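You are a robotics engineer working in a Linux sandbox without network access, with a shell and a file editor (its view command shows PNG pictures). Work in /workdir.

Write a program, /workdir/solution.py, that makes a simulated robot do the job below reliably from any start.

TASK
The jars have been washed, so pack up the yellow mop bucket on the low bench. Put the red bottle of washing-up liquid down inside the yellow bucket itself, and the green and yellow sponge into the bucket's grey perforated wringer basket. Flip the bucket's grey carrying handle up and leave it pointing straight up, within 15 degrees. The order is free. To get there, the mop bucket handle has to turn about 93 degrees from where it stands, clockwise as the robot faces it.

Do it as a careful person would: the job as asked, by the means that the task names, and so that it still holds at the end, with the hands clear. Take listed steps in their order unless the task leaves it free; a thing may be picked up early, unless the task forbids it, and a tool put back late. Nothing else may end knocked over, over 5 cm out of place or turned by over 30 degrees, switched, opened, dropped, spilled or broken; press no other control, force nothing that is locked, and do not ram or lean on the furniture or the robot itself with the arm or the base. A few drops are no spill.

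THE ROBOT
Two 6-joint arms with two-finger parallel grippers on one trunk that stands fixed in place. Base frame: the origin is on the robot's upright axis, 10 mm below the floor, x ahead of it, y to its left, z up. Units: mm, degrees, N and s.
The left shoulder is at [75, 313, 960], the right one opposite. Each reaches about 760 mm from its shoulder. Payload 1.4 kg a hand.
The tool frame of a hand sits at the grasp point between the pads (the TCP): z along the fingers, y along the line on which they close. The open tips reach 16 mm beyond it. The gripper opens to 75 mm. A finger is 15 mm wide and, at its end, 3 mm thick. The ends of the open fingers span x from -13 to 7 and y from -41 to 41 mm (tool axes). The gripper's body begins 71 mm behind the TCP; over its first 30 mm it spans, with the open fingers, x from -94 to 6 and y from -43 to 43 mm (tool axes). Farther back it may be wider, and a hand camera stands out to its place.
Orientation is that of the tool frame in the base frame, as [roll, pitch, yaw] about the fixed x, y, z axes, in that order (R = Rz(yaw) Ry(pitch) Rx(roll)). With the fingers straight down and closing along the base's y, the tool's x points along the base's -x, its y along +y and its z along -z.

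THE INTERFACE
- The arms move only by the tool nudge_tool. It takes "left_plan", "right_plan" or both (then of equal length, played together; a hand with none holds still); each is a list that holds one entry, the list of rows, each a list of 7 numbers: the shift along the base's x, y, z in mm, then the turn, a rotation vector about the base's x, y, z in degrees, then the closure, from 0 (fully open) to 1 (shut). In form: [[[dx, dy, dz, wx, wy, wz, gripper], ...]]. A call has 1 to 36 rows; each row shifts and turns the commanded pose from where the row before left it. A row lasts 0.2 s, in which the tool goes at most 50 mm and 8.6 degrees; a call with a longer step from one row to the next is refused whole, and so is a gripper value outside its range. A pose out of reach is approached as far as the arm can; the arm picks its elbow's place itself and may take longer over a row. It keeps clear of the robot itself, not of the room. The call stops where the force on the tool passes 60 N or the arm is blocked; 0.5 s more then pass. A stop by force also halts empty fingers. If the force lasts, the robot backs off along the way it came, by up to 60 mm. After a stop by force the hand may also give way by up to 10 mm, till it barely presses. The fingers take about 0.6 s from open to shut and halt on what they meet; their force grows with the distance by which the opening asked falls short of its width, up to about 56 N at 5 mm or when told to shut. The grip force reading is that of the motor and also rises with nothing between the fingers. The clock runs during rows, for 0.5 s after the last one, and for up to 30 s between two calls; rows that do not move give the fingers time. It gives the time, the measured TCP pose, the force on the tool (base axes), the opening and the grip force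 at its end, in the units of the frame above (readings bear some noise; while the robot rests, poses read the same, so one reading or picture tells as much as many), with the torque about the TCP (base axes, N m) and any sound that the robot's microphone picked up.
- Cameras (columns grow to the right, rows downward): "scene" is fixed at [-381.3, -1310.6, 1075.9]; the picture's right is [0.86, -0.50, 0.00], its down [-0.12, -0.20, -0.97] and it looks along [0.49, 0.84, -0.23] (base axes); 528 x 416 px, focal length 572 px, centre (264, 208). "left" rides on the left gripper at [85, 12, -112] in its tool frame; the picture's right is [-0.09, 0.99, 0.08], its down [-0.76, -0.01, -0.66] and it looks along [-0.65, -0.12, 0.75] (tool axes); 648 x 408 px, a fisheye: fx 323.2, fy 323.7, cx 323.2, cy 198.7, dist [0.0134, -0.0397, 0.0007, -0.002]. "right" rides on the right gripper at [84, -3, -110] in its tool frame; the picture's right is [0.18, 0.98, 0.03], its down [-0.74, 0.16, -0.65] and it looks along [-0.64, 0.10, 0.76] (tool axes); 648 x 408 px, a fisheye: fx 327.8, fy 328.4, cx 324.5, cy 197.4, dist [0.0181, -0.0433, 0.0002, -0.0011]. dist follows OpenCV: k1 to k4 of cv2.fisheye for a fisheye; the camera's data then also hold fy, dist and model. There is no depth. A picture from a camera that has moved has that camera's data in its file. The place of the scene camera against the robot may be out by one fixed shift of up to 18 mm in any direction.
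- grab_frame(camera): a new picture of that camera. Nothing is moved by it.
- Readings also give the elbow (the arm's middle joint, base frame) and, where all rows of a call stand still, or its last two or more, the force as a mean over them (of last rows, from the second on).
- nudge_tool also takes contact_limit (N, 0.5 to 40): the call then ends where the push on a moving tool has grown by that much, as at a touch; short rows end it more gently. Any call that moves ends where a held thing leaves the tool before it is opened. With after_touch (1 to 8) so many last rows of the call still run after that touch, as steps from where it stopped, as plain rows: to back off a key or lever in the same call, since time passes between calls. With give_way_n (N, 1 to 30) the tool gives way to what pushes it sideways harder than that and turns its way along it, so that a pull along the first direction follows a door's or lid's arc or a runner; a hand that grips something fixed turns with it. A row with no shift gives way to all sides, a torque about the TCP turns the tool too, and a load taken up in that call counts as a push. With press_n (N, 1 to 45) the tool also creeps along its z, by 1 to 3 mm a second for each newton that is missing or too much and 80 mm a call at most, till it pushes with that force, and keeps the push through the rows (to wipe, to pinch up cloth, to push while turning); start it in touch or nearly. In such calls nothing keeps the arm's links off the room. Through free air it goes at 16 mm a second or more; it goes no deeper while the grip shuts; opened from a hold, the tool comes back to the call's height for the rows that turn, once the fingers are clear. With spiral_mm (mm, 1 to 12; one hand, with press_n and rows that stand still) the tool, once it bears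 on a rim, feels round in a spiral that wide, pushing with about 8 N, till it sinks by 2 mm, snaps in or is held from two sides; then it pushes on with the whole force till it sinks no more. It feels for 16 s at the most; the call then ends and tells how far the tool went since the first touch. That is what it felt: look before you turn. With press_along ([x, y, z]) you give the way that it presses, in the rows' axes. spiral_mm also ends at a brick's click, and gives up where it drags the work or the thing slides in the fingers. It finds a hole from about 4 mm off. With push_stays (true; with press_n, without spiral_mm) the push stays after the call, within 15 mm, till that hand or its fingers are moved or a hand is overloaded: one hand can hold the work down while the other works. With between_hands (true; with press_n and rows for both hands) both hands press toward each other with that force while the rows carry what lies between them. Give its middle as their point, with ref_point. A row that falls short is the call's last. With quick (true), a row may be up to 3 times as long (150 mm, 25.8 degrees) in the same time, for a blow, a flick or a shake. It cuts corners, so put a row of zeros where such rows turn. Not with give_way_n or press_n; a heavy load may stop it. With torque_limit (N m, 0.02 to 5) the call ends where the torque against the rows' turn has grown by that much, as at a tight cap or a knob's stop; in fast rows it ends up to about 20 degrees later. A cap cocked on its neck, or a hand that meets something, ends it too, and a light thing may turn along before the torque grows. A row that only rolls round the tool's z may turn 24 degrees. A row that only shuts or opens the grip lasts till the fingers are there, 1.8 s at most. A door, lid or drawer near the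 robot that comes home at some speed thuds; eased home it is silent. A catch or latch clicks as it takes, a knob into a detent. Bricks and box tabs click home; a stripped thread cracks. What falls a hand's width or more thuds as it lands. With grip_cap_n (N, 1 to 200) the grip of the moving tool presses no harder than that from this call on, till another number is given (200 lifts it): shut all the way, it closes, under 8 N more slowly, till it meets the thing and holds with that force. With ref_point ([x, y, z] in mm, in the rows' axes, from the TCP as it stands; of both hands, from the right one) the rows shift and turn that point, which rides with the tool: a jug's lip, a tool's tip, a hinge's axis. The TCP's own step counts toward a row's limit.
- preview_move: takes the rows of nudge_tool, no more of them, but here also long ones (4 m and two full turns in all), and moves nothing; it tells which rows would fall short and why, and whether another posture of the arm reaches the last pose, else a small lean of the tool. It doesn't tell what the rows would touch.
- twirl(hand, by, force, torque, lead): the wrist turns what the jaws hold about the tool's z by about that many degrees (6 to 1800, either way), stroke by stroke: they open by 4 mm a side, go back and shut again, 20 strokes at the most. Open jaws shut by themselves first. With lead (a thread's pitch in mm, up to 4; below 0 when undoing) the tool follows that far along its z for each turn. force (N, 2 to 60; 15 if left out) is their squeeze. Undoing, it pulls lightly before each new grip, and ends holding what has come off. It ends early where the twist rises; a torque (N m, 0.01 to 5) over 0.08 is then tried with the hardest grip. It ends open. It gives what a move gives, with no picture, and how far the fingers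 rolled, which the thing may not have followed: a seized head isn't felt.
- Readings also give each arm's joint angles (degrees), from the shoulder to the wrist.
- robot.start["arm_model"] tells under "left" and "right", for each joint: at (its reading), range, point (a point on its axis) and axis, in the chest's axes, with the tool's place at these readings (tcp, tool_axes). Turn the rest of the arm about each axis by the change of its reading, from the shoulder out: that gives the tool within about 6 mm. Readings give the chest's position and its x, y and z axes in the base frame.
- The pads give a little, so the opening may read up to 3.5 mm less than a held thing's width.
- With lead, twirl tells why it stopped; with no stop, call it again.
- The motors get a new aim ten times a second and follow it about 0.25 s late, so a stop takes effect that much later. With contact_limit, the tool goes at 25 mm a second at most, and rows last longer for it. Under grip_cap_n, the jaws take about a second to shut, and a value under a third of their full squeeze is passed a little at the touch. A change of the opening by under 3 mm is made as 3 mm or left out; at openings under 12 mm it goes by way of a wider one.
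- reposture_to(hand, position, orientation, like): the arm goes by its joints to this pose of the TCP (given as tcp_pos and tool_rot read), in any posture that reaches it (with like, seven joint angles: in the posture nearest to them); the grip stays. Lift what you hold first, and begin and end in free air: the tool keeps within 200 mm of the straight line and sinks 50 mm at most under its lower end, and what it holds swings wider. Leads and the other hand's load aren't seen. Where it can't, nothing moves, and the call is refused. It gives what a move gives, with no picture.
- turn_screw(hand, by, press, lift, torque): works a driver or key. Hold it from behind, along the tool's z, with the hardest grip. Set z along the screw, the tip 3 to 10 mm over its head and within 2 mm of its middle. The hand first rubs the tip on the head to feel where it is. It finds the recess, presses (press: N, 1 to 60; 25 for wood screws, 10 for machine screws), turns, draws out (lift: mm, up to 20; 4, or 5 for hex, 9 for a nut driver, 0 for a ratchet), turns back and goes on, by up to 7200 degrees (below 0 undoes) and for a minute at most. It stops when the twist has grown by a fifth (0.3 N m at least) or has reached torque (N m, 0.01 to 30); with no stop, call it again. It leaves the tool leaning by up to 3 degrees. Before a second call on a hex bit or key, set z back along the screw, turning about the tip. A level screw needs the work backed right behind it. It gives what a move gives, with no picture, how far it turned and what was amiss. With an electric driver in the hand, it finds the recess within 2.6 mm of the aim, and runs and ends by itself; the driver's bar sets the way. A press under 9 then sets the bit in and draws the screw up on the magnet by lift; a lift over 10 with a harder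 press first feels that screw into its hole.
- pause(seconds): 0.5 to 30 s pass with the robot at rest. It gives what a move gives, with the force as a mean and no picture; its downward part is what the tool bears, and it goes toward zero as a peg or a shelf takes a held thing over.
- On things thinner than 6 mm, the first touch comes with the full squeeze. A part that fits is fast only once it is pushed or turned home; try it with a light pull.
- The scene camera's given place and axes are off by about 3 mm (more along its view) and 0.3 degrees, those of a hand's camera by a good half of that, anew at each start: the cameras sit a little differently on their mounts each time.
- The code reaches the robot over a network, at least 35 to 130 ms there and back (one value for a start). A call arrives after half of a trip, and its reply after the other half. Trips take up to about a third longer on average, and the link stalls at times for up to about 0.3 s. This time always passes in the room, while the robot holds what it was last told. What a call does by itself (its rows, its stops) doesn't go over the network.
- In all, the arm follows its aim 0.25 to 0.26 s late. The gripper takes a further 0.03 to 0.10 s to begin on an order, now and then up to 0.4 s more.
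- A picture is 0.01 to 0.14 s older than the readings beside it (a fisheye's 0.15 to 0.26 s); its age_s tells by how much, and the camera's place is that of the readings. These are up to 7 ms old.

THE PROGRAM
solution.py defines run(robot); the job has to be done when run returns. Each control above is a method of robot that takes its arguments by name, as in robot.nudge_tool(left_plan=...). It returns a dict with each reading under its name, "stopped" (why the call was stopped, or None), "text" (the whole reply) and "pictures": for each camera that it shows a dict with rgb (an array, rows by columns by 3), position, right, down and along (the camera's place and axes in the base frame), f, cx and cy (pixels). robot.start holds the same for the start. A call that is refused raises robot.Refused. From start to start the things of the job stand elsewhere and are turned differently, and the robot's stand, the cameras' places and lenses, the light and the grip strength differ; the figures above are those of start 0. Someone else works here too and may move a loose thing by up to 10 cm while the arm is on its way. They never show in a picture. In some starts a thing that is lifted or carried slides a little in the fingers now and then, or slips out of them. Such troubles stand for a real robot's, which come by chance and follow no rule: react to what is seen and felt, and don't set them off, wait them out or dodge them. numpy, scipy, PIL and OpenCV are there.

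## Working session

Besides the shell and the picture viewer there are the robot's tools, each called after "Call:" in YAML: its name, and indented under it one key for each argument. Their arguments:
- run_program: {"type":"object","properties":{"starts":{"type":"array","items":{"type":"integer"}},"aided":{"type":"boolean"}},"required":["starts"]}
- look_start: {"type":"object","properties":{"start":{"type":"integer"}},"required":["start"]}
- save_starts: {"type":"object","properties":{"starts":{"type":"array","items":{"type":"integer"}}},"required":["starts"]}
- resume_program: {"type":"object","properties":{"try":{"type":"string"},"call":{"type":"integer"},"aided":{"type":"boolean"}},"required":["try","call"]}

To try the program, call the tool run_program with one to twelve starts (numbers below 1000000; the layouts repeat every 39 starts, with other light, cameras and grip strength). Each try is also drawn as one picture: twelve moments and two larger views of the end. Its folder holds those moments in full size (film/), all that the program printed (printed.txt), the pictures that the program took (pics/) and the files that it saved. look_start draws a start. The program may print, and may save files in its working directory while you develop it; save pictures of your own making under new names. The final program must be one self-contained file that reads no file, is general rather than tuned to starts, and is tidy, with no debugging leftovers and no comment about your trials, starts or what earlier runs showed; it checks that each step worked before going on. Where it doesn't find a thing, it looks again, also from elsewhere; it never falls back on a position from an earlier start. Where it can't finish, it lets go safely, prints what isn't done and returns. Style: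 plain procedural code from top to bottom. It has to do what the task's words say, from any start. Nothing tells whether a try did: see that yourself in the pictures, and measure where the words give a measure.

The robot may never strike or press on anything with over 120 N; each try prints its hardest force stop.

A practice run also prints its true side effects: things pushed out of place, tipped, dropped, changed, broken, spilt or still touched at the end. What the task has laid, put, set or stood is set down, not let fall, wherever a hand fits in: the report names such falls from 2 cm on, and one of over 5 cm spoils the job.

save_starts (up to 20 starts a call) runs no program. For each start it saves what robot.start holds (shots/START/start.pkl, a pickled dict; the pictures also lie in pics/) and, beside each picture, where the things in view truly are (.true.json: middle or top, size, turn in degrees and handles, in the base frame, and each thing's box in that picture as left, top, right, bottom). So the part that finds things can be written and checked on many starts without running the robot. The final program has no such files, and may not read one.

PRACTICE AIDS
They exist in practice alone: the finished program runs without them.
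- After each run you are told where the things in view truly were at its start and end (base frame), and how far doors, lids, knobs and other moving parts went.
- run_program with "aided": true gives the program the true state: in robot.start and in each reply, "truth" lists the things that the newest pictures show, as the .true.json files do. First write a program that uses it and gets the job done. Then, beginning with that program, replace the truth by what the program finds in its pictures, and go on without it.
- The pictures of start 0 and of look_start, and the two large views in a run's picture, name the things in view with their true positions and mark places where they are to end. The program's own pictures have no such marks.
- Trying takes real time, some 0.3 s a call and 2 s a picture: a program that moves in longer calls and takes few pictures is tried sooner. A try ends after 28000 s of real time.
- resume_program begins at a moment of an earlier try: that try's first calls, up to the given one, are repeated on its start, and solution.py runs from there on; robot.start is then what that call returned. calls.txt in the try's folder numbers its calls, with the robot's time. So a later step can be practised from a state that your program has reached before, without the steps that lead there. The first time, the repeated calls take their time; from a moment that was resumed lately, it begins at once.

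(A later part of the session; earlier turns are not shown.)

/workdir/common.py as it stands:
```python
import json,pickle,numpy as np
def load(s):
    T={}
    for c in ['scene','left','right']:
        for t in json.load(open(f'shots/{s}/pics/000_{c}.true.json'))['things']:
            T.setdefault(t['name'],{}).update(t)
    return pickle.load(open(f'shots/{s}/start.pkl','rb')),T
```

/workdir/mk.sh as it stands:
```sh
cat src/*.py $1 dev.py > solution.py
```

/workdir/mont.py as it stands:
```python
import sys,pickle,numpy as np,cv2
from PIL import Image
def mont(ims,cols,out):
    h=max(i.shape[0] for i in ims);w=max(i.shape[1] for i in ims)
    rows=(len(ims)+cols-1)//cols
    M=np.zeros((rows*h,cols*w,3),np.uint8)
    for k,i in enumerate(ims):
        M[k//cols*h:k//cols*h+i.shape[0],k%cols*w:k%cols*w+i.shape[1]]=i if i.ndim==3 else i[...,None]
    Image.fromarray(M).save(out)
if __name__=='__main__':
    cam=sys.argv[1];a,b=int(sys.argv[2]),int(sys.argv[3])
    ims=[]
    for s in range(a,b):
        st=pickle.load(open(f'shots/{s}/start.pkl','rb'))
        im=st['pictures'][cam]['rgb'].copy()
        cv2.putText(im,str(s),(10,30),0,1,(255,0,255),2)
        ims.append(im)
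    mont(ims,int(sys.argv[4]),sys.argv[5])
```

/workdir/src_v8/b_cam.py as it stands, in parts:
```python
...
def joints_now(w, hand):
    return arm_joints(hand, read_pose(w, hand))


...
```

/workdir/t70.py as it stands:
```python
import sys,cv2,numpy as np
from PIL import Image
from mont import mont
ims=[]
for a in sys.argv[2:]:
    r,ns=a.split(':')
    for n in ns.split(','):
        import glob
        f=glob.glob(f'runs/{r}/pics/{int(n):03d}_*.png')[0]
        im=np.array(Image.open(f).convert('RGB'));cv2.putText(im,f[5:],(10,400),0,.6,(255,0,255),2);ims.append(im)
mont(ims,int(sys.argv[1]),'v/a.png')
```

Call:
run_program:
  starts: [7812,7813,7814,7815,7816,7817,7818,7819,7820,7821,7822,7823]

```text
start 7812: the program ran to its end; ended at 427 s after 192 calls; force stops 0; side effects: none; picture: runs/052_start7812/film.png
truly, at the start (base frame, mm): washing-up liquid middle [342.0, 364.0, 495.0], turned 151.0 degrees; sponge middle [396.0, -144.0, 399.0]; mop bucket top [479.0, 94.0, 540.0], turned 179.0 degrees; mop bucket handle middle [545.0, 186.0, 624.0], turned to 93.0 degrees (shut 93.0, open -93.0)
truly, at the end (base frame, mm): washing-up liquid middle [634.0, 85.0, 499.0], turned 79.0 degrees; sponge middle [456.0, 87.0, 556.0]; mop bucket top [459.0, 92.0, 540.0], turned 177.0 degrees; mop bucket handle middle [524.0, 89.0, 722.0], turned to -0.1 degrees (shut 93.0, open -93.0); jar lid middle [510.0, -564.0, 800.0], turned -40.0 degrees
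truly, parts that move: mop bucket handle turns from 93 (shut) to -93 (open) degrees: 93 at the start, -0.1 to 93 on the way, -0.1 at the end
Mishap: stopped in row 7 (left hand): the held thing left the tool; the commanded pose is now the measured one
Done: the bucket is packed and its handle is up.

start 7813: the program ran to its end; ended at 712 s after 272 calls; force stops 0; side effects: none; picture: runs/052_start7813/film.png
truly, at the start (base frame, mm): washing-up liquid middle [429.0, 295.0, 497.0], turned 115.0 degrees; mop bucket top [434.0, 70.0, 389.0], turned 4.0 degrees; sponge middle [458.0, -137.0, 401.0]; mop bucket top [588.0, 80.0, 542.0], turned 4.0 degrees; mop bucket handle middle [530.0, -16.0, 626.0], turned to 93.0 degrees (shut 93.0, open -93.0); mop bucket middle [524.0, 76.0, 530.0], turned 4.0 degrees
truly, at the end (base frame, mm): washing-up liquid middle [393.0, 84.0, 501.0], turned 105.0 degrees; sponge middle [561.0, 53.0, 558.0]; mop bucket top [568.0, 55.0, 542.0], turned -10.0 degrees; mop bucket handle middle [504.0, 64.0, 724.0], turned to 1.8 degrees (shut 93.0, open -93.0); jar lid middle [648.0, -467.0, 802.0], turned -98.0 degrees
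truly, parts that move: mop bucket handle turns from 93 (shut) to -93 (open) degrees: 93 at the start, 1.8 to 93 on the way, 1.8 at the end
Mishap: stopped in row 2 (left hand): the held thing left the tool; the commanded pose is now the measured one
Mishap: a pose is out of reach
Done: the bucket is packed and its handle is up.

start 7814: the program ran to its end; ended at 493 s after 201 calls; force stops 0; side effects: none; picture: runs/052_start7814/film.png
truly, at the start (base frame, mm): washing-up liquid middle [605.0, 348.0, 501.0], turned -124.0 degrees; mop bucket top [637.0, 45.0, 393.0], turned -175.0 degrees; sponge middle [556.0, -199.0, 405.0]; mop bucket top [482.0, 32.0, 546.0], turned -175.0 degrees; mop bucket handle middle [539.0, 130.0, 630.0], turned to 93.0 degrees (shut 93.0, open -93.0)
truly, at the end (base frame, mm): washing-up liquid middle [636.0, 53.0, 505.0], turned -77.0 degrees; sponge middle [472.0, 31.0, 562.0]; mop bucket top [471.0, 36.0, 546.0], turned -177.0 degrees; mop bucket handle middle [535.0, 43.0, 728.0], turned to 2.4 degrees (shut 93.0, open -93.0); jar lid middle [570.0, -505.0, 806.0], turned -83.0 degrees
truly, parts that move: mop bucket handle turns from 93 (shut) to -93 (open) degrees: 93 at the start, 2.4 to 93 on the way, 2.4 at the end
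Done: the bucket is packed and its handle is up.

start 7815: the program ran to its end; ended at 294 s after 131 calls; force stops 0; side effects: none; picture: runs/052_start7815/film.png
truly, at the start (base frame, mm): washing-up liquid middle [528.0, 198.0, 495.0], turned 59.0 degrees; mop bucket top [442.0, -30.0, 387.0], turned -8.0 degrees; sponge middle [451.0, -243.0, 399.0]; mop bucket top [595.0, -52.0, 540.0], turned -8.0 degrees; mop bucket handle middle [517.0, -135.0, 624.0], turned to 93.0 degrees (shut 93.0, open -93.0)
truly, at the end (base frame, mm): washing-up liquid middle [435.0, -29.0, 499.0], turned 57.0 degrees; sponge middle [589.0, -48.0, 556.0]; mop bucket top [595.0, -46.0, 540.0], turned -7.0 degrees; mop bucket handle middle [531.0, -40.0, 721.0], turned to 1.0 degrees (shut 93.0, open -93.0); jar lid middle [553.0, -550.0, 800.0], turned -46.0 degrees
truly, parts that move: mop bucket handle turns from 93 (shut) to -93 (open) degrees: 93 at the start, 1 to 93 on the way, 1 at the end
Done: the bucket is packed and its handle is up.

start 7816: the program ran to its end; ended at 294 s after 126 calls; force stops 0; side effects: none; picture: runs/052_start7816/film.png
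truly, at the start (base frame, mm): washing-up liquid middle [494.0, 365.0, 486.0], turned -77.0 degrees; mop bucket top [586.0, 99.0, 377.0], turned -169.0 degrees; sponge middle [441.0, -146.0, 390.0]; mop bucket top [434.0, 70.0, 530.0], turned -169.0 degrees; mop bucket handle middle [480.0, 173.0, 614.0], turned to 93.0 degrees (shut 93.0, open -93.0)
truly, at the end (base frame, mm): washing-up liquid middle [593.0, 123.0, 490.0], turned -51.0 degrees; sponge middle [432.0, 73.0, 547.0]; mop bucket top [434.0, 68.0, 530.0], turned -169.0 degrees; mop bucket handle middle [497.0, 82.0, 712.0], turned to 0.9 degrees (shut 93.0, open -93.0); jar lid middle [503.0, -590.0, 790.0], turned -86.0 degrees
truly, parts that move: mop bucket handle turns from 93 (shut) to -93 (open) degrees: 93 at the start, 0.9 to 93 on the way, 0.9 at the end
Done: the bucket is packed and its handle is up.

start 7817: the program ran to its end; ended at 419 s after 178 calls; force stops 0; side effects: none; picture: runs/052_start7817/film.png
truly, at the start (base frame, mm): washing-up liquid middle [536.0, 434.0, 501.0], turned -146.0 degrees; mop bucket top [668.0, 144.0, 392.0], turned -172.0 degrees; sponge middle [433.0, -164.0, 404.0]; mop bucket top [514.0, 123.0, 545.0], turned -172.0 degrees; mop bucket handle middle [566.0, 224.0, 629.0], turned to 93.0 degrees (shut 93.0, open -93.0)
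truly, at the end (base frame, mm): washing-up liquid middle [687.0, 131.0, 505.0], turned -95.0 degrees; mop bucket top [663.0, 140.0, 392.0], turned -175.0 degrees; sponge middle [501.0, 131.0, 561.0]; mop bucket top [508.0, 125.0, 545.0], turned -175.0 degrees; mop bucket handle middle [573.0, 132.0, 727.0], turned to 0.5 degrees (shut 93.0, open -93.0)
truly, parts that move: mop bucket handle turns from 93 (shut) to -93 (open) degrees: 93 at the start, 0.5 to 93 on the way, 0.5 at the end
Done: the bucket is packed and its handle is up.

start 7818: the program ran to its end; ended at 322 s after 147 calls; force stops 0; side effects: none; picture: runs/052_start7818/film.png
truly, at the start (base frame, mm): washing-up liquid middle [450.0, 424.0, 503.0], turned 2.0 degrees; mop bucket top [466.0, 171.0, 395.0], turned -87.0 degrees; sponge middle [421.0, -188.0, 407.0]; mop bucket top [475.0, 16.0, 548.0], turned -87.0 degrees; mop bucket handle middle [379.0, 76.0, 632.0], turned to 93.0 degrees (shut 93.0, open -93.0)
truly, at the end (base frame, mm): washing-up liquid middle [476.0, 170.0, 507.0], turned 81.0 degrees; sponge middle [483.0, 9.0, 564.0]; mop bucket top [478.0, 13.0, 548.0], turned -88.0 degrees; mop bucket handle middle [470.0, 77.0, 729.0], turned to 3.4 degrees (shut 93.0, open -93.0); jar lid middle [604.0, -450.0, 808.0], turned -51.0 degrees
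truly, parts that move: mop bucket handle turns from 93 (shut) to -93 (open) degrees: 93 at the start, 3.4 to 93 on the way, 3.4 at the end
Mishap: stopped in row 10 (left hand): the held thing left the tool; the commanded pose is now the measured one
Done: the bucket is packed and its handle is up.

start 7819: the program ran to its end; ended at 404 s after 166 calls; force stops 0; side effects: sponge was let fall 3 cm into its place; picture: runs/052_start7819/film.png
truly, at the start (base frame, mm): washing-up liquid middle [551.0, 301.0, 492.0], turned -80.0 degrees; mop bucket top [475.0, 44.0, 383.0], turned -6.0 degrees; sponge middle [501.0, -204.0, 395.0]; mop bucket top [630.0, 29.0, 536.0], turned -6.0 degrees; mop bucket handle middle [556.0, -57.0, 620.0], turned to 93.0 degrees (shut 93.0, open -93.0)
truly, at the end (base frame, mm): washing-up liquid middle [460.0, 48.0, 496.0], turned -91.0 degrees; sponge middle [634.0, 32.0, 552.0]; mop bucket top [630.0, 29.0, 536.0], turned -6.0 degrees; mop bucket handle middle [565.0, 37.0, 718.0], turned to -0.7 degrees (shut 93.0, open -93.0)
truly, parts that move: mop bucket handle turns from 93 (shut) to -93 (open) degrees: 93 at the start, -0.7 to 93 on the way, -0.7 at the end
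Done: the bucket is packed and its handle is up.

start 7820: the program ran to its end; ended at 435 s after 182 calls; force stops 0; side effects: none; picture: runs/052_start7820/film.png
truly, at the start (base frame, mm): washing-up liquid middle [529.0, 232.0, 487.0], turned -93.0 degrees; sponge middle [412.0, -291.0, 391.0]; mop bucket top [634.0, -14.0, 532.0], turned -12.0 degrees; mop bucket handle middle [552.0, -91.0, 616.0], turned to 93.0 degrees (shut 93.0, open -93.0)
truly, at the end (base frame, mm): washing-up liquid middle [480.0, 15.0, 491.0], turned -46.0 degrees; sponge middle [634.0, -9.0, 548.0]; mop bucket top [635.0, -18.0, 532.0], turned -10.0 degrees; mop bucket handle middle [571.0, -8.0, 714.0], turned to 0.7 degrees (shut 93.0, open -93.0); jar lid middle [502.0, -590.0, 792.0], turned -64.0 degrees
truly, parts that move: mop bucket handle turns from 93 (shut) to -93 (open) degrees: 93 at the start, 0.7 to 93 on the way, 0.7 at the end
Done: the bucket is packed and its handle is up.

start 7821: the program ran to its end; ended at 491 s after 168 calls; force stops 0; side effects: sponge was let fall 3 cm into its place; picture: runs/052_start7821/film.png
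truly, at the start (base frame, mm): washing-up liquid middle [397.0, 406.0, 499.0], turned 65.0 degrees; mop bucket top [431.0, 176.0, 390.0], turned -16.0 degrees; sponge middle [558.0, -81.0, 403.0]; mop bucket top [580.0, 133.0, 543.0], turned -16.0 degrees; mop bucket handle middle [492.0, 62.0, 628.0], turned to 93.0 degrees (shut 93.0, open -93.0)
truly, at the end (base frame, mm): washing-up liquid middle [410.0, 178.0, 503.0], turned 78.0 degrees; sponge middle [581.0, 129.0, 560.0]; mop bucket top [580.0, 133.0, 543.0], turned -16.0 degrees; mop bucket handle middle [518.0, 150.0, 725.0], turned to 0.2 degrees (shut 93.0, open -93.0); jar lid middle [528.0, -507.0, 803.0], turned -107.0 degrees
truly, parts that move: mop bucket handle turns from 93 (shut) to -93 (open) degrees: 93 at the start, 0.2 to 93 on the way, 0.2 at the end
Done: the bucket is packed and its handle is up.

start 7822: the program ran to its end; ended at 462 s after 182 calls; force stops 0; side effects: none; picture: runs/052_start7822/film.png
truly, at the start (base frame, mm): washing-up liquid middle [397.0, 354.0, 500.0], turned -86.0 degrees; sponge middle [483.0, -240.0, 404.0]; mop bucket handle middle [595.0, 24.0, 629.0], turned to 93.0 degrees (shut 93.0, open -93.0)
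truly, at the end (base frame, mm): washing-up liquid middle [500.0, 106.0, 504.0], turned -91.0 degrees; sponge middle [668.0, 114.0, 561.0]; mop bucket top [662.0, 111.0, 544.0], turned 1.0 degrees; mop bucket handle middle [597.0, 106.0, 726.0], turned to 2.8 degrees (shut 93.0, open -93.0); jar lid middle [570.0, -493.0, 804.0], turned -48.0 degrees
truly, parts that move: mop bucket handle turns from 93 (shut) to -93 (open) degrees: 93 at the start, 2.8 to 93 on the way, 2.8 at the end
Done: the bucket is packed and its handle is up.

start 7823: the program ran to its end; ended at 305 s after 125 calls; force stops 0; side effects: sponge was let fall 2 cm into its place; picture: runs/052_start7823/film.png
truly, at the start (base frame, mm): washing-up liquid middle [440.0, 278.0, 489.0], turned -169.0 degrees; mop bucket top [454.0, -22.0, 381.0], turned 1.0 degrees; sponge middle [398.0, -251.0, 393.0]; mop bucket top [609.0, -19.0, 534.0], turned 1.0 degrees; mop bucket handle middle [546.0, -112.0, 618.0], turned to 93.0 degrees (shut 93.0, open -93.0); jar lid middle [541.0, -500.0, 794.0], turned -98.0 degrees
truly, at the end (base frame, mm): washing-up liquid middle [437.0, -23.0, 493.0], turned 70.0 degrees; sponge middle [607.0, -23.0, 550.0]; mop bucket handle middle [542.0, -22.0, 716.0], turned to 1.4 degrees (shut 93.0, open -93.0); jar lid middle [541.0, -500.0, 794.0], turned -98.0 degrees
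truly, parts that move: mop bucket handle turns from 93 (shut) to -93 (open) degrees: 93 at the start, 1.4 to 93 on the way, 1.4 at the end
Done: the bucket is packed and its handle is up.
```

View /workdir/runs/052_start7813/film.png

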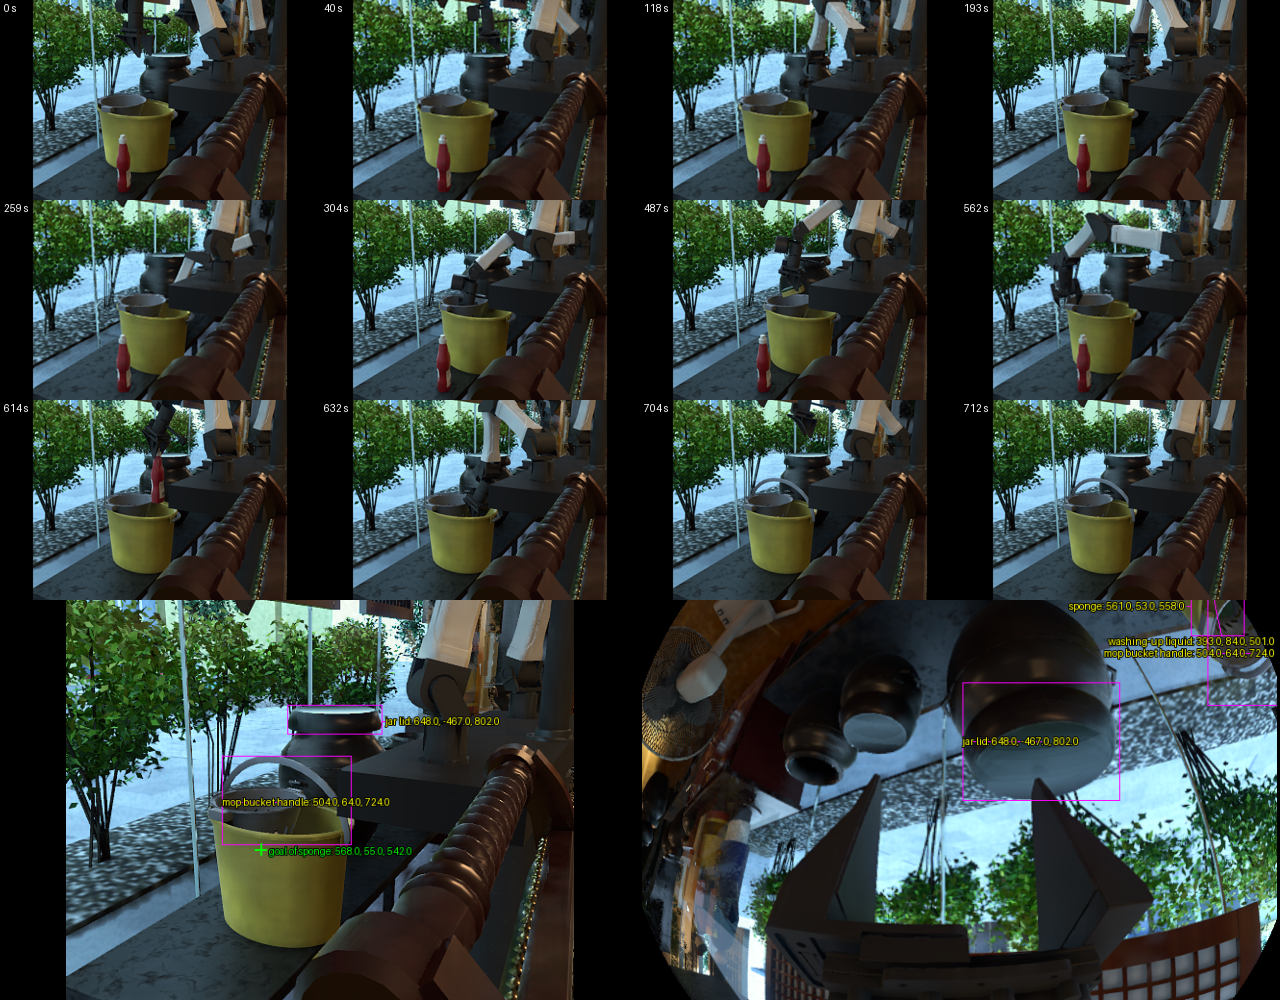

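```bash
cd /workdir && cat runs/052_start7813/printed.txt | cut -c1-200; grep -n reposture runs/052_start7813/calls.txt; ls runs/052_start7813/pics | grep png | sed 's/.png//; s/_left/L/; s/_right/R/; s/_scene/s/' | tr '\n' ' '
```

```text
Mishap: stopped in row 2 (left hand): the held thing left the tool; the commanded pose is now the measured one
Mishap: a pose is out of reach
Done: the bucket is packed and its handle is up.
1:1 0.8 s reposture_to
2:2 1.6 s reposture_to
35:35 122.0 s reposture_to
106:106 303.7 s reposture_to
000L 000R 000s 003s 007L 010L 013L 018R 021R 025R 026s 029R 034L 036L 037s 049s 055R 059L 062L 063s 075L 076s 078L 079s 083R 086R 091R 105R 106s 114R 115s 120R 121s 123R 124s 127s 128L 129R 141R 143R 146L 150R 157s 159R 161R 164R 166R 178R 179s 184R 185s 187R 188s 190R 191s 197R 199R 203R 204s 207L 209L 210s 224L 225s 227L 228s 230L 232L 235L 247L 248s 256L 257s 261L 262s 264L 265s 272L 274L 278L 279s 280s 283R 286R 287s 295R 296s 297s 298s 
```

Call:
run_program:
  starts: [7824,7825,7826,7827,7828,7829,7830,7831,7832,7833,7834,7835]

```text
start 7824: the program ran to its end; ended at 299 s after 140 calls; force stops 0; side effects: none; picture: runs/053_start7824/film.png
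truly, at the start (base frame, mm): washing-up liquid middle [442.0, 182.0, 487.0], turned 29.0 degrees; mop bucket top [409.0, -84.0, 378.0], turned -4.0 degrees; sponge middle [355.0, -306.0, 391.0]; mop bucket top [564.0, -94.0, 531.0], turned -4.0 degrees; mop bucket handle middle [493.0, -183.0, 616.0], turned to 93.0 degrees (shut 93.0, open -93.0)
truly, at the end (base frame, mm): washing-up liquid middle [401.0, -85.0, 491.0], turned 41.0 degrees; sponge middle [558.0, -95.0, 548.0]; mop bucket top [565.0, -91.0, 531.0], turned -3.0 degrees; mop bucket handle middle [500.0, -91.0, 713.0], turned to 1.5 degrees (shut 93.0, open -93.0); jar lid middle [511.0, -600.0, 791.0], turned -115.0 degrees
truly, parts that move: mop bucket handle turns from 93 (shut) to -93 (open) degrees: 93 at the start, 1.5 to 93 on the way, 1.5 at the end
Done: the bucket is packed and its handle is up.

start 7825: the program ran to its end; ended at 365 s after 138 calls; force stops 0; side effects: none; picture: runs/053_start7825/film.png
truly, at the start (base frame, mm): washing-up liquid middle [399.0, 415.0, 497.0], turned 13.0 degrees; mop bucket top [622.0, 156.0, 388.0], turned -165.0 degrees; sponge middle [508.0, -142.0, 401.0]; mop bucket top [472.0, 115.0, 541.0], turned -165.0 degrees; mop bucket handle middle [510.0, 222.0, 626.0], turned to 93.0 degrees (shut 93.0, open -93.0)
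truly, at the end (base frame, mm): washing-up liquid middle [638.0, 173.0, 501.0], turned -38.0 degrees; sponge middle [474.0, 118.0, 558.0]; mop bucket top [471.0, 116.0, 541.0], turned -165.0 degrees; mop bucket handle middle [534.0, 134.0, 723.0], turned to 0.9 degrees (shut 93.0, open -93.0); jar lid middle [616.0, -448.0, 801.0], turned -89.0 degrees
truly, parts that move: mop bucket handle turns from 93 (shut) to -93 (open) degrees: 93 at the start, 0.9 to 93 on the way, 0.9 at the end
Done: the bucket is packed and its handle is up.

start 7826: the program ran to its end; ended at 870 s after 353 calls; force stops 4, the hardest at 65 N; side effects: none; picture: runs/053_start7826/film.png
truly, at the start (base frame, mm): washing-up liquid middle [463.0, 415.0, 496.0], turned 7.0 degrees; mop bucket top [412.0, 141.0, 387.0], turned -4.0 degrees; sponge middle [513.0, -199.0, 399.0]; mop bucket top [567.0, 130.0, 540.0], turned -4.0 degrees; mop bucket handle middle [496.0, 42.0, 624.0], turned to 93.0 degrees (shut 93.0, open -93.0)
truly, at the end (base frame, mm): washing-up liquid middle [378.0, 127.0, 500.0], turned -89.0 degrees; mop bucket top [396.0, 120.0, 387.0], turned 2.0 degrees; sponge middle [544.0, 125.0, 556.0]; mop bucket top [550.0, 125.0, 540.0], turned 2.0 degrees; mop bucket handle middle [486.0, 125.0, 722.0], turned to -1.0 degrees (shut 93.0, open -93.0); jar lid middle [584.0, -486.0, 800.0], turned -59.0 degrees
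truly, parts that move: mop bucket handle turns from 93 (shut) to -93 (open) degrees: 93 at the start, -1 to 93 on the way, -1 at the end
Mishap: a pose is out of reach
Mishap: a pose is out of reach
Mishap: the fingers did not get round the sponge
Mishap: stopped in row 3 (right hand): the force on the tool passed its limit at 60 N (the readings are from after the stop); the commanded pose is now the measured one
Mishap: stopped in row 2 (right hand): the force on the tool passed its limit at 63 N (the readings are from after the stop); the commanded pose is now the measured one
Mishap: the hand is caught on something
Mishap: stopped in row 7 (left hand): the held thing left the tool; the commanded pose is now the measured one
Done: the bucket is packed and its handle is up.

start 7827: the program ran to its end; ended at 610 s after 249 calls; force stops 0; side effects: none; picture: runs/053_start7827/film.png
truly, at the start (base frame, mm): washing-up liquid middle [492.0, 355.0, 492.0], turned 129.0 degrees; mop bucket top [555.0, 97.0, 383.0], turned -99.0 degrees; sponge middle [569.0, -263.0, 396.0]; mop bucket top [530.0, -56.0, 536.0], turned -99.0 degrees; mop bucket handle middle [449.0, 23.0, 620.0], turned to 93.0 degrees (shut 93.0, open -93.0)
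truly, at the end (base frame, mm): washing-up liquid middle [566.0, 69.0, 496.0], turned 31.0 degrees; sponge middle [528.0, -93.0, 553.0]; mop bucket top [533.0, -87.0, 536.0], turned -102.0 degrees; mop bucket handle middle [539.0, -22.0, 718.0], turned to 5.0 degrees (shut 93.0, open -93.0); jar lid middle [554.0, -521.0, 796.0], turned -52.0 degrees
truly, parts that move: mop bucket handle turns from 93 (shut) to -93 (open) degrees: 93 at the start, 5 to 93 on the way, 5 at the end
Mishap: stopped in row 10 (left hand): the held thing left the tool; the commanded pose is now the measured one
Mishap: a pose is out of reach
Done: the bucket is packed and its handle is up.

start 7828: the program ran to its end; ended at 309 s after 134 calls; force stops 0; side effects: none; picture: runs/053_start7828/film.png
truly, at the start (base frame, mm): washing-up liquid middle [512.0, 354.0, 501.0], turned -42.0 degrees; mop bucket top [550.0, 137.0, 392.0], turned -88.0 degrees; sponge middle [494.0, -224.0, 405.0]; mop bucket top [556.0, -17.0, 545.0], turned -88.0 degrees; mop bucket handle middle [461.0, 43.0, 629.0], turned to 93.0 degrees (shut 93.0, open -93.0); mop bucket middle [554.0, 47.0, 533.0], turned -88.0 degrees
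truly, at the end (base frame, mm): washing-up liquid middle [564.0, 154.0, 505.0], turned -140.0 degrees; sponge middle [555.0, -19.0, 562.0]; mop bucket top [561.0, -16.0, 545.0], turned -87.0 degrees; mop bucket handle middle [555.0, 49.0, 727.0], turned to 1.6 degrees (shut 93.0, open -93.0); jar lid middle [624.0, -562.0, 805.0], turned -56.0 degrees
truly, parts that move: mop bucket handle turns from 93 (shut) to -93 (open) degrees: 93 at the start, 1.6 to 93 on the way, 1.6 at the end
Done: the bucket is packed and its handle is up.

start 7829: the program ran to its end; ended at 544 s after 210 calls; force stops 0; side effects: none; picture: runs/053_start7829/film.png
truly, at the start (base frame, mm): washing-up liquid middle [501.0, 221.0, 498.0], turned 5.0 degrees; mop bucket top [633.0, 11.0, 390.0], turned -160.0 degrees; sponge middle [608.0, -228.0, 402.0]; mop bucket top [488.0, -42.0, 543.0], turned -160.0 degrees; mop bucket handle middle [517.0, 67.0, 627.0], turned to 93.0 degrees (shut 93.0, open -93.0)
truly, at the end (base frame, mm): washing-up liquid middle [622.0, 52.0, 502.0], turned -50.0 degrees; sponge middle [481.0, -33.0, 559.0]; mop bucket top [487.0, -35.0, 543.0], turned -158.0 degrees; mop bucket handle middle [548.0, -12.0, 724.0], turned to -1.5 degrees (shut 93.0, open -93.0); jar lid middle [594.0, -549.0, 803.0], turned -26.0 degrees
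truly, parts that move: mop bucket handle turns from 93 (shut) to -93 (open) degrees: 93 at the start, -1.5 to 93 on the way, -1.5 at the end
Mishap: stopped in row 3 (left hand): the held thing left the tool; the commanded pose is now the measured one
Done: the bucket is packed and its handle is up.

start 7830: the program ran to its end; ended at 467 s after 190 calls; force stops 0; side effects: none; picture: runs/053_start7830/film.png
truly, at the start (base frame, mm): washing-up liquid middle [460.0, 301.0, 488.0], turned -36.0 degrees; mop bucket top [648.0, 21.0, 379.0], turned -151.0 degrees; sponge middle [387.0, -304.0, 392.0]; mop bucket top [512.0, -55.0, 532.0], turned -151.0 degrees; mop bucket handle middle [524.0, 58.0, 617.0], turned to 93.0 degrees (shut 93.0, open -93.0)
truly, at the end (base frame, mm): washing-up liquid middle [643.0, 41.0, 492.0], turned -70.0 degrees; sponge middle [512.0, -62.0, 549.0]; mop bucket top [513.0, -56.0, 532.0], turned -150.0 degrees; mop bucket handle middle [569.0, -24.0, 714.0], turned to -0.6 degrees (shut 93.0, open -93.0); jar lid middle [527.0, -585.0, 792.0], turned -131.0 degrees
truly, parts that move: mop bucket handle turns from 93 (shut) to -93 (open) degrees: 93 at the start, -0.6 to 93 on the way, -0.6 at the end
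Done: the bucket is packed and its handle is up.

start 7831: the program ran to its end; ended at 488 s after 199 calls; force stops 0; side effects: none; picture: runs/053_start7831/film.png
truly, at the start (base frame, mm): washing-up liquid middle [431.0, 313.0, 503.0], turned -49.0 degrees; mop bucket top [457.0, 84.0, 395.0], turned 9.0 degrees; sponge middle [461.0, -145.0, 407.0]; mop bucket top [610.0, 108.0, 548.0], turned 9.0 degrees; mop bucket handle middle [561.0, 7.0, 632.0], turned to 93.0 degrees (shut 93.0, open -93.0)
truly, at the end (base frame, mm): washing-up liquid middle [433.0, 56.0, 507.0], turned -29.0 degrees; sponge middle [583.0, 126.0, 564.0]; mop bucket top [589.0, 119.0, 548.0], turned 23.0 degrees; mop bucket handle middle [530.0, 94.0, 730.0], turned to -0.3 degrees (shut 93.0, open -93.0); jar lid middle [577.0, -506.0, 808.0], turned -141.0 degrees
truly, parts that move: mop bucket handle turns from 93 (shut) to -93 (open) degrees: 93 at the start, -0.3 to 93 on the way, -0.3 at the end
Done: the bucket is packed and its handle is up.

start 7832: the program ran to its end; ended at 297 s after 133 calls; force stops 0; side effects: none; picture: runs/053_start7832/film.png
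truly, at the start (base frame, mm): washing-up liquid middle [611.0, 265.0, 500.0], turned 139.0 degrees; mop bucket top [491.0, 58.0, 392.0], turned -8.0 degrees; sponge middle [385.0, -214.0, 404.0]; mop bucket top [644.0, 37.0, 545.0], turned -8.0 degrees; mop bucket handle middle [568.0, -46.0, 629.0], turned to 93.0 degrees (shut 93.0, open -93.0)
truly, at the end (base frame, mm): washing-up liquid middle [475.0, 59.0, 504.0], turned 128.0 degrees; sponge middle [646.0, 41.0, 561.0]; mop bucket top [644.0, 37.0, 545.0], turned -8.0 degrees; mop bucket handle middle [580.0, 44.0, 727.0], turned to 1.0 degrees (shut 93.0, open -93.0); jar lid middle [466.0, -570.0, 805.0], turned -104.0 degrees
truly, parts that move: mop bucket handle turns from 93 (shut) to -93 (open) degrees: 93 at the start, 1 to 93 on the way, 1 at the end
Done: the bucket is packed and its handle is up.

start 7833: the program ran to its end; ended at 524 s after 167 calls; force stops 0; side effects: none; picture: runs/053_start7833/film.png
truly, at the start (base frame, mm): washing-up liquid middle [442.0, 402.0, 501.0], turned 98.0 degrees; mop bucket top [605.0, 184.0, 393.0], turned -86.0 degrees; sponge middle [456.0, -275.0, 405.0]; mop bucket top [616.0, 29.0, 546.0], turned -86.0 degrees; mop bucket handle middle [519.0, 87.0, 630.0], turned to 93.0 degrees (shut 93.0, open -93.0)
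truly, at the end (base frame, mm): washing-up liquid middle [600.0, 191.0, 505.0], turned 33.0 degrees; sponge middle [456.0, -275.0, 405.0]; mop bucket top [638.0, 36.0, 546.0], turned -79.0 degrees; mop bucket handle middle [625.0, 100.0, 728.0], turned to -0.0 degrees (shut 93.0, open -93.0); jar lid middle [507.0, -556.0, 806.0], turned -48.0 degrees
truly, parts that move: mop bucket handle turns from 93 (shut) to -93 (open) degrees: 93 at the start, -0 to 93 on the way, -0 at the end
Mishap: the sponge is no longer where it was
Mishap: the sponge is no longer where it was
Mishap: the sponge is no longer where it was
Mishap: the sponge is no longer where it was
Mishap: the sponge is no longer where it was
Not done: putting the sponge in.

start 7834: the program ran to its end; ended at 602 s after 251 calls; force stops 0; side effects: none; picture: runs/053_start7834/film.png
truly, at the start (base frame, mm): washing-up liquid middle [365.0, 397.0, 502.0], turned -98.0 degrees; sponge middle [472.0, -170.0, 406.0]; mop bucket top [571.0, 138.0, 547.0], turned 74.0 degrees; mop bucket handle middle [643.0, 51.0, 631.0], turned to 93.0 degrees (shut 93.0, open -93.0); jar lid middle [499.0, -450.0, 807.0], turned -83.0 degrees
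truly, at the end (base frame, mm): washing-up liquid middle [493.0, -1.0, 506.0], turned 133.0 degrees; sponge middle [580.0, 142.0, 563.0]; mop bucket top [586.0, 145.0, 547.0], turned 68.0 degrees; mop bucket handle middle [568.0, 82.0, 728.0], turned to 4.5 degrees (shut 93.0, open -93.0); jar lid middle [499.0, -450.0, 807.0], turned -83.0 degrees
truly, parts that move: mop bucket handle turns from 93 (shut) to -93 (open) degrees: 93 at the start, 4.5 to 93 on the way, 4.5 at the end
Done: the bucket is packed and its handle is up.

start 7835: the program ran to its end; ended at 336 s after 149 calls; force stops 0; side effects: none; picture: runs/053_start7835/film.png
truly, at the start (base frame, mm): washing-up liquid middle [478.0, 335.0, 499.0], turned -55.0 degrees; mop bucket top [554.0, -18.0, 391.0], turned 89.0 degrees; sponge middle [447.0, -293.0, 403.0]; mop bucket top [556.0, 137.0, 544.0], turned 89.0 degrees; mop bucket handle middle [648.0, 71.0, 628.0], turned to 93.0 degrees (shut 93.0, open -93.0)
truly, at the end (base frame, mm): washing-up liquid middle [538.0, -30.0, 503.0], turned -4.0 degrees; sponge middle [557.0, 143.0, 560.0]; mop bucket top [556.0, 137.0, 544.0], turned 89.0 degrees; mop bucket handle middle [553.0, 72.0, 726.0], turned to -1.3 degrees (shut 93.0, open -93.0); jar lid middle [587.0, -606.0, 804.0], turned -131.0 degrees
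truly, parts that move: mop bucket handle turns from 93 (shut) to -93 (open) degrees: 93 at the start, -1.3 to 93 on the way, -1.3 at the end
Done: the bucket is packed and its handle is up.
```

```bash
cd /workdir; cat src/*.py | cmp - solution.py && echo clean-build; for s in 7833 7826; do ls runs/053_start$s/pics | grep png | sed 's/.png//; s/_left/L/; s/_right/R/; s/_scene/s/' | tr '\n' ' '; echo; grep reposture runs/053_start$s/calls.txt | tr '\n' ';'; echo; done
```

```text
clean-build
000L 000R 000s 003s 007L 010L 014L 019R 022R 026R 027s 032L 035L 040L 055L 056s 060L 061s 063L 064s 066L 067s 075L 077L 082L 083s 084s 088R 089s 091R 096L 100L 101s 111L 112s 115L 116s 121R 124R 125s 127R 130R 131s 133R 136R 137s 139R 142R 143s 145R 148R 149s 152R 156R 157s 158s 169R 170s 173R 174s 177L 181L 182s 191L 192s 193s 194s 
1 0.8 s reposture_to;2 1.6 s reposture_to;
000L 000R 000s 003s 007L 010L 014L 019R 022R 026R 027s 030R 039s 041R 043R 049L 052L 053s 054s 066L 067s 069L 070s 074R 078L 080L 081s 095s 096L 097R 100s 104R 106R 109R 123s 125R 128R 130R 131s 137s 139R 142R 144R 151s 153R 156R 158R 172R 173s 175R 176s 178R 179s 181R 182s 188R 190R 194R 195s 198L 200L 201s 220L 221s 223L 224s 226L 228L 231L 244L 245s 246s 256L 257s 264s 276L 279R 282L 285L 287L 290L 299s 302L 304L 307L 318L 319s 320s 330L 331s 337L 338s 344L 345s 352L 354L 358L 359s 360s 363R 366R 367s 378R 379s 380s 381s 
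1 0.9 s reposture_to;2 1.8 s reposture_to;76 276.4 s reposture_to;81 282.5 s reposture_to;99 329.8 s reposture_to;114 366.5 s reposture_to;127 400.7 s reposture_to;143 438.8 s reposture_to;269 714.9 s reposture_to;
```

```bash
cd /workdir && python t70.py 3 053_start7833:121,124,130 053_start7826:80,96,109,123,128,137 && python -c "
from PIL import Image
a=Image.open('v/a.png');a.resize((a.width*3//4,a.height*3//4)).save('v/a.png')"
```

```text
(no output)
```

View /workdir/v/a.png

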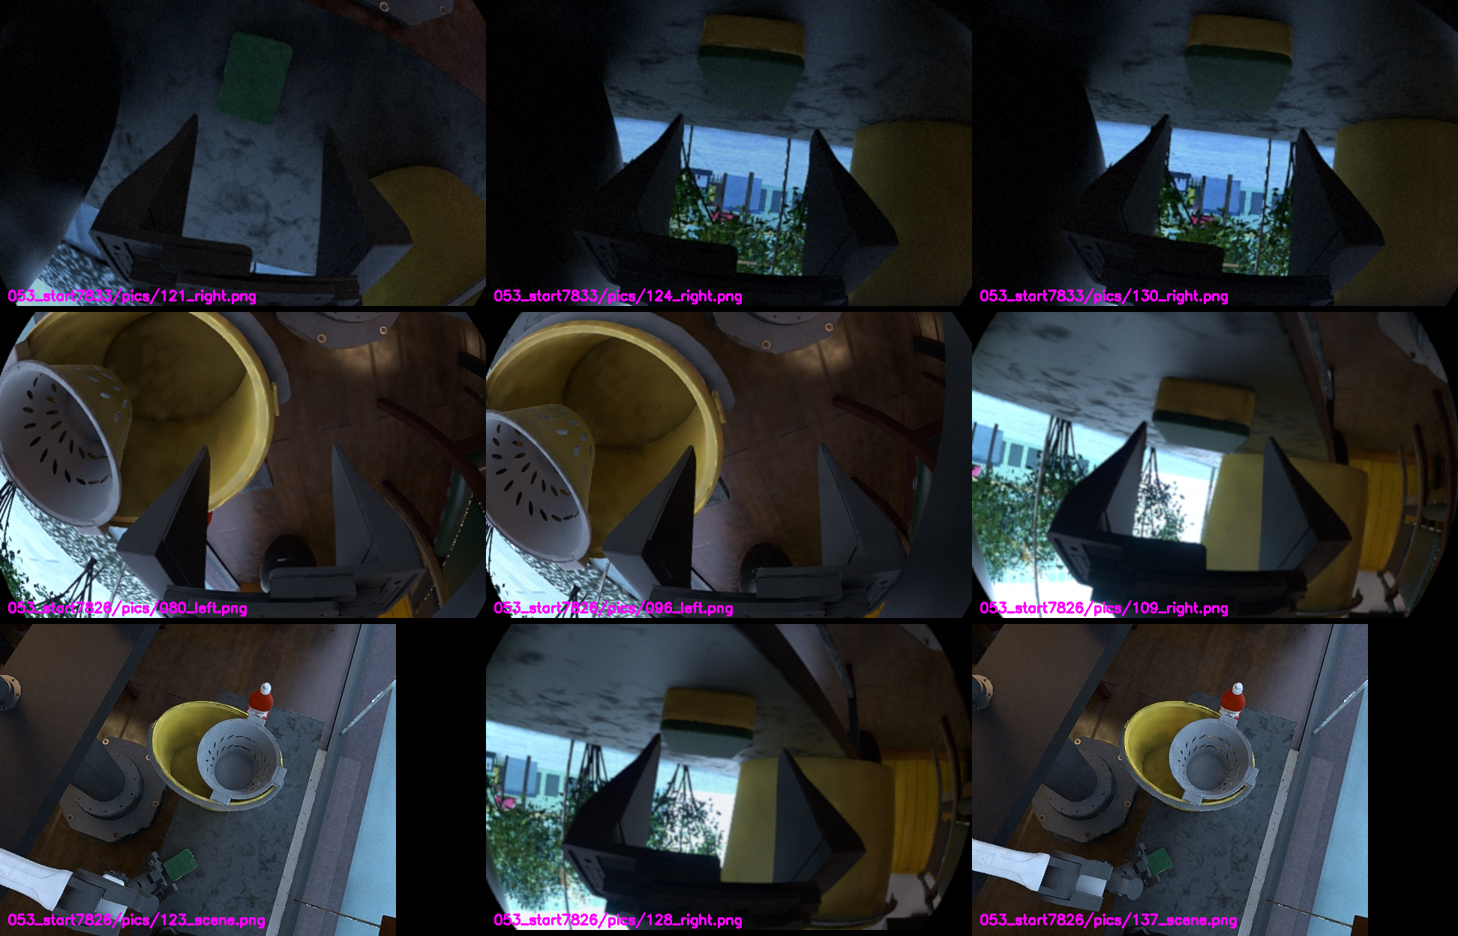

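```bash
cd /workdir && sh mk.sh && python -c "import solution; print('ok')"
```

```text
ok
```

Call:
run_program:
  starts: [7833,7826,7827]
  aided: true

```text
start 7833: the program ran to its end; ended at 856 s after 346 calls; force stops 9, the hardest at 76 N; side effects: sponge was let fall 2 cm into its place; picture: runs/054_start7833/film.png
truly, at the start (base frame, mm): washing-up liquid middle [442.0, 402.0, 501.0], turned 98.0 degrees; mop bucket top [605.0, 184.0, 393.0], turned -86.0 degrees; sponge middle [456.0, -275.0, 405.0]; mop bucket top [616.0, 29.0, 546.0], turned -86.0 degrees; mop bucket handle middle [519.0, 87.0, 630.0], turned to 93.0 degrees (shut 93.0, open -93.0)
truly, at the end (base frame, mm): washing-up liquid middle [600.0, 191.0, 505.0], turned 24.0 degrees; sponge middle [607.0, 30.0, 562.0]; mop bucket top [611.0, 33.0, 546.0], turned -86.0 degrees; mop bucket handle middle [607.0, 98.0, 728.0], turned to -0.9 degrees (shut 93.0, open -93.0); jar lid middle [507.0, -556.0, 806.0], turned -48.0 degrees
truly, parts that move: mop bucket handle turns from 93 (shut) to -93 (open) degrees: 93 at the start, -0.9 to 93 on the way, -0.9 at the end
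Mishap: the sponge is no longer where it was
Mishap: the sponge is no longer where it was
Mishap: the sponge is no longer where it was
Mishap: stopped in row 3 (right hand): the force on the tool passed its limit at 67 N (the
Mishap: stopped in row 3 (right hand): the force on the tool passed its limit at 62 N (the
Mishap: stopped in row 3 (right hand): the force on the tool passed its limit at 68 N (the
Mishap: stopped in row 3 (right hand): the force on the tool passed its limit at 64 N (the
Mishap: stopped in row 3 (right hand): the force on the tool passed its limit at 71 N (the
Mishap: stopped in row 3 (right hand): the force on the tool passed its limit at 67 N (the
Mishap: stopped in row 3 (right hand): the force on the tool passed its limit at 65 N (the
Mishap: stopped in row 3 (right hand): the force on the tool passed its limit at 62 N (the
Done: the bucket is packed and its handle is up.

start 7826: the program ran to its end; ended at 325 s after 169 calls; force stops 0; side effects: none; picture: runs/054_start7826/film.png
truly, at the start (base frame, mm): washing-up liquid middle [463.0, 415.0, 496.0], turned 7.0 degrees; mop bucket top [412.0, 141.0, 387.0], turned -4.0 degrees; sponge middle [513.0, -199.0, 399.0]; mop bucket top [567.0, 130.0, 540.0], turned -4.0 degrees; mop bucket handle middle [496.0, 42.0, 624.0], turned to 93.0 degrees (shut 93.0, open -93.0)
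truly, at the end (base frame, mm): washing-up liquid middle [463.0, 415.0, 496.0], turned 7.0 degrees; mop bucket top [405.0, 115.0, 387.0], turned 8.0 degrees; sponge middle [454.0, -213.0, 399.0]; mop bucket top [558.0, 136.0, 540.0], turned 8.0 degrees; mop bucket handle middle [507.0, 35.0, 624.0], turned to 93.0 degrees (shut 93.0, open -93.0); jar lid middle [584.0, -486.0, 800.0], turned -59.0 degrees
truly, parts that move: mop bucket handle turns from 93 (shut) to -93 (open) degrees: 93 at the start, 93 to 93 on the way, 93 at the end
Mishap: a pose is out of reach
! 124 left hand out of reach, approached as far as the arm can: row 2 (row 2: the arm woul
Mishap: a pose is out of reach
! 127 left hand out of reach, approached as far as the arm can: row 2 (row 2: the arm woul
Mishap: a pose is out of reach
! 130 left hand out of reach, approached as far as the arm can: row 2 (row 2: the arm woul
Mishap: a pose is out of reach
! 133 left hand out of reach, approached as far as the arm can: row 2 (row 2: the arm woul
Mishap: a pose is out of reach
! 136 left hand out of reach, approached as far as the arm can: row 2 (row 2: the arm woul
Mishap: a pose is out of reach
Not done: putting the sponge in, putting the bottle in, raising the handle.

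start 7827: the program ran to its end; ended at 541 s after 230 calls; force stops 0; side effects: washing-up liquid was let fall 3 cm into its place; picture: runs/054_start7827/film.png
truly, at the start (base frame, mm): washing-up liquid middle [492.0, 355.0, 492.0], turned 129.0 degrees; mop bucket top [555.0, 97.0, 383.0], turned -99.0 degrees; sponge middle [569.0, -263.0, 396.0]; mop bucket top [530.0, -56.0, 536.0], turned -99.0 degrees; mop bucket handle middle [449.0, 23.0, 620.0], turned to 93.0 degrees (shut 93.0, open -93.0)
truly, at the end (base frame, mm): washing-up liquid middle [600.0, 422.0, 404.0], turned 126.0 degrees; mop bucket top [595.0, 94.0, 383.0], turned -98.0 degrees; sponge middle [568.0, -62.0, 553.0]; mop bucket top [573.0, -59.0, 536.0], turned -98.0 degrees; mop bucket handle middle [572.0, 6.0, 718.0], turned to 6.3 degrees (shut 93.0, open -93.0); jar lid middle [554.0, -521.0, 796.0], turned -52.0 degrees
truly, parts that move: mop bucket handle turns from 93 (shut) to -93 (open) degrees: 93 at the start, 3.7 to 93 on the way, 6.3 at the end
Mishap: stopped in row 11 (left hand): the held thing left the tool; the commanded pose is
Mishap: the bottle lies out of reach
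Mishap: the bottle lies out of reach
Mishap: the bottle lies out of reach
Mishap: the bottle lies out of reach
Mishap: the bottle lies out of reach
Not done: putting the bottle in.
```

```bash
cd /workdir && cat src/*.py > solution.py; grep -h "refit sponge\|spot sponge\|plan sponge" runs/054_start7833/full.txt | cut -c1-125 | head -7; cat lg.sh sp.sh
```

```text
[9 c19 t59] spot sponge right None 0.27 B [ 2.8 -3.7 -1.4] [612.0, 94.0] 93.0
[29 c73 t170] spot sponge right None 0.97 B [ 1.3 -2.1 -1.6] [612.0, 94.0] 93.0
[30 c74 t170] spot sponge scene [-3.3  5.4  1.4] dyaw -1 tilt 0/16.0 0.45 B [ 1.5 -2.4 -1.6] [612.0, 94.0] 93.0
[31 c76 t176] spot sponge right [-4.3 -7.2  1.4] dyaw -3 tilt 0/16.0 0.29 B [ 1.5 -2.4 -1.6] [612.0, 94.0] 93.0
[31 c76 t176] plan sponge right [0.  4.3] q [  2. 115.  36.  17.  90.   2.] held [10. -0.  3.]
[31 c76 t176] plan sponge right [0.  3.5] q [  3. 113.  40.  17.  91.   2.] held [0. 0. 4.]
[31 c76 t176] plan sponge right [0.  2.4] q [  7. 107.  98. -76. 100.   5.] held [-17.   2.  22.]
# lg.sh run from to [grep -v pattern]
sed -n "$2,$3p" runs/$1/full.txt | sed 's/  */ /g; s/\[ /[/g; s/ \]/]/g; s/\.0\b//g' | cut -c1-160
# sp.sh run pattern count : log from first match, brief
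n=$(grep -n "$2" runs/$1/full.txt | head -1 | cut -d: -f1); sh lg.sh $1 $n 9999 | sed 's/ B \[.*//; s/ c[0-9]* t[0-9]*\]/]/; s/\. / /g; s/\.\]/]/g' | grep -v -E "${4:-NONE}" | head -$3
```

```bash
cd /workdir && export OMP_NUM_THREADS=1 OPENBLAS_NUM_THREADS=1; n=$(grep -n "^!" runs/054_start7826/full.txt | head -1 | cut -d: -f1); sh lg.sh 054_start7826 $((n-8)) $((n+8)) | sed 's/ B \[.*//' | cut -c1-120; grep "^!" runs/054_start7826/full.txt | sed -n '1p;2p;3p;12p' | cut -c1-420; python - <<'E'
from lib import *
C=pickle.load(open('runs/054_start7826/calls.pkl','rb'))
i0=next(i for i,c in enumerate(C) if 'out of reach' in c[2].get('text',''))
for i in range(i0-2,i0+11):
    n,kw,r=C[i]
    if n=='grab_frame': continue
    w={'read':r};print(i,n[:5],list(kw)[0][:5],np.round(r['left_joint angles']),joints_now(w,'left').round(),np.round(r['left_tcp_pos']),'OOR' if 'out of reach' in r['text'] else '')
E
```

```text
[19 c44 t175] mv drag l lag [0.8 -0.5 -1.2] w 74.9 0.1
[20 c46 t176] grip drag l lag [0.3 -4.2 -0.9] w 15.5 54.2
[20 c47 t178] mv drag l lag [7.2 -10.5 3.] w 14.4 54
[20 c48 t186] mv drag l lag [21.6 -16. 1.2] w 10.4 53.6
[20 c49 t188] mv drag l lag [22.4 -15.4 0.4] w 10.4 54
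[20 c50 t190] mv drag l lag [2.3 -6.2 1.8] w 11.2 53.7
[20 c51 t191] fl relax l lag [-0.1 -2. 0.6] w 11.2 53.8
[21 c53 t193] grip drag l lag [1.2 -3.1 1.1] w 74.9 0.1
! 53 left hand out of reach, approached as far as the arm can: row 6 (row 6: the arm would meet the robot's body; short 
Mishap: a pose is out of reach
SEARCH 24 True [-101.5 34.9 -0.2 11.6]
! 58 left hand out of reach, approached as far as the arm can: row 2 (row 2: the arm would meet the robot's body; short 
Mishap: a pose is out of reach
! 61 left hand out of reach, approached as far as the arm can: row 2 (row 2: the arm would meet the robot's body; short 
Mishap: a pose is out of reach
! 64 left hand out of reach, approached as far as the arm can: row 2 (row 2: the arm would meet the robot's body; short 
Mishap: a pose is out of reach
! 53 left hand out of reach, approached as far as the arm can: row 6 (row 6: the arm would meet the robot's body; short by 4.0 mm and 0.0 degrees)
! 58 left hand out of reach, approached as far as the arm can: row 2 (row 2: the arm would meet the robot's body; short by 5.0 mm and 0.0 degrees)
! 61 left hand out of reach, approached as far as the arm can: row 2 (row 2: the arm would meet the robot's body; short by 5.0 mm and 0.0 degrees)
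! 88 left hand out of reach, approached as far as the arm can: row 2 (row 2: the arm would meet the robot's body; short by 5.0 mm and 0.0 degrees)
51 nudge left_ [ 35.  44.   0. 142.   4. 111.  96.] [-35.  44. 141.   4.  69. -96.] [236. 199. 657.] 
53 nudge left_ [ 35.  33.   0. 144.  13. 111.  96.] [-35.  33. 144.  13.  69. -96.] [233. 201. 698.] OOR
54 repos hand [ 35.  33.   0. 144.  13. 111.  96.] [-35.  33. 144.  13.  69. -96.] [234. 201. 698.] 
58 nudge left_ [ 35.  33.   0. 144.  13. 111.  96.] [-35.  33. 144.  13.  69. -96.] [233. 202. 699.] OOR
59 repos hand [ 35.  33.   0. 144.  13. 111.  96.] [-35.  33. 144.  13.  69. -96.] [233. 202. 699.] 
61 nudge left_ [ 35.  33.   0. 144.  13. 111.  96.] [-35.  33. 144.  13.  69. -96.] [232. 202. 699.] OOR
62 repos hand [ 35.  33.   0. 144.  13. 111.  96.] [-35.  33. 144.  13.  69. -96.] [232. 202. 699.] 
```

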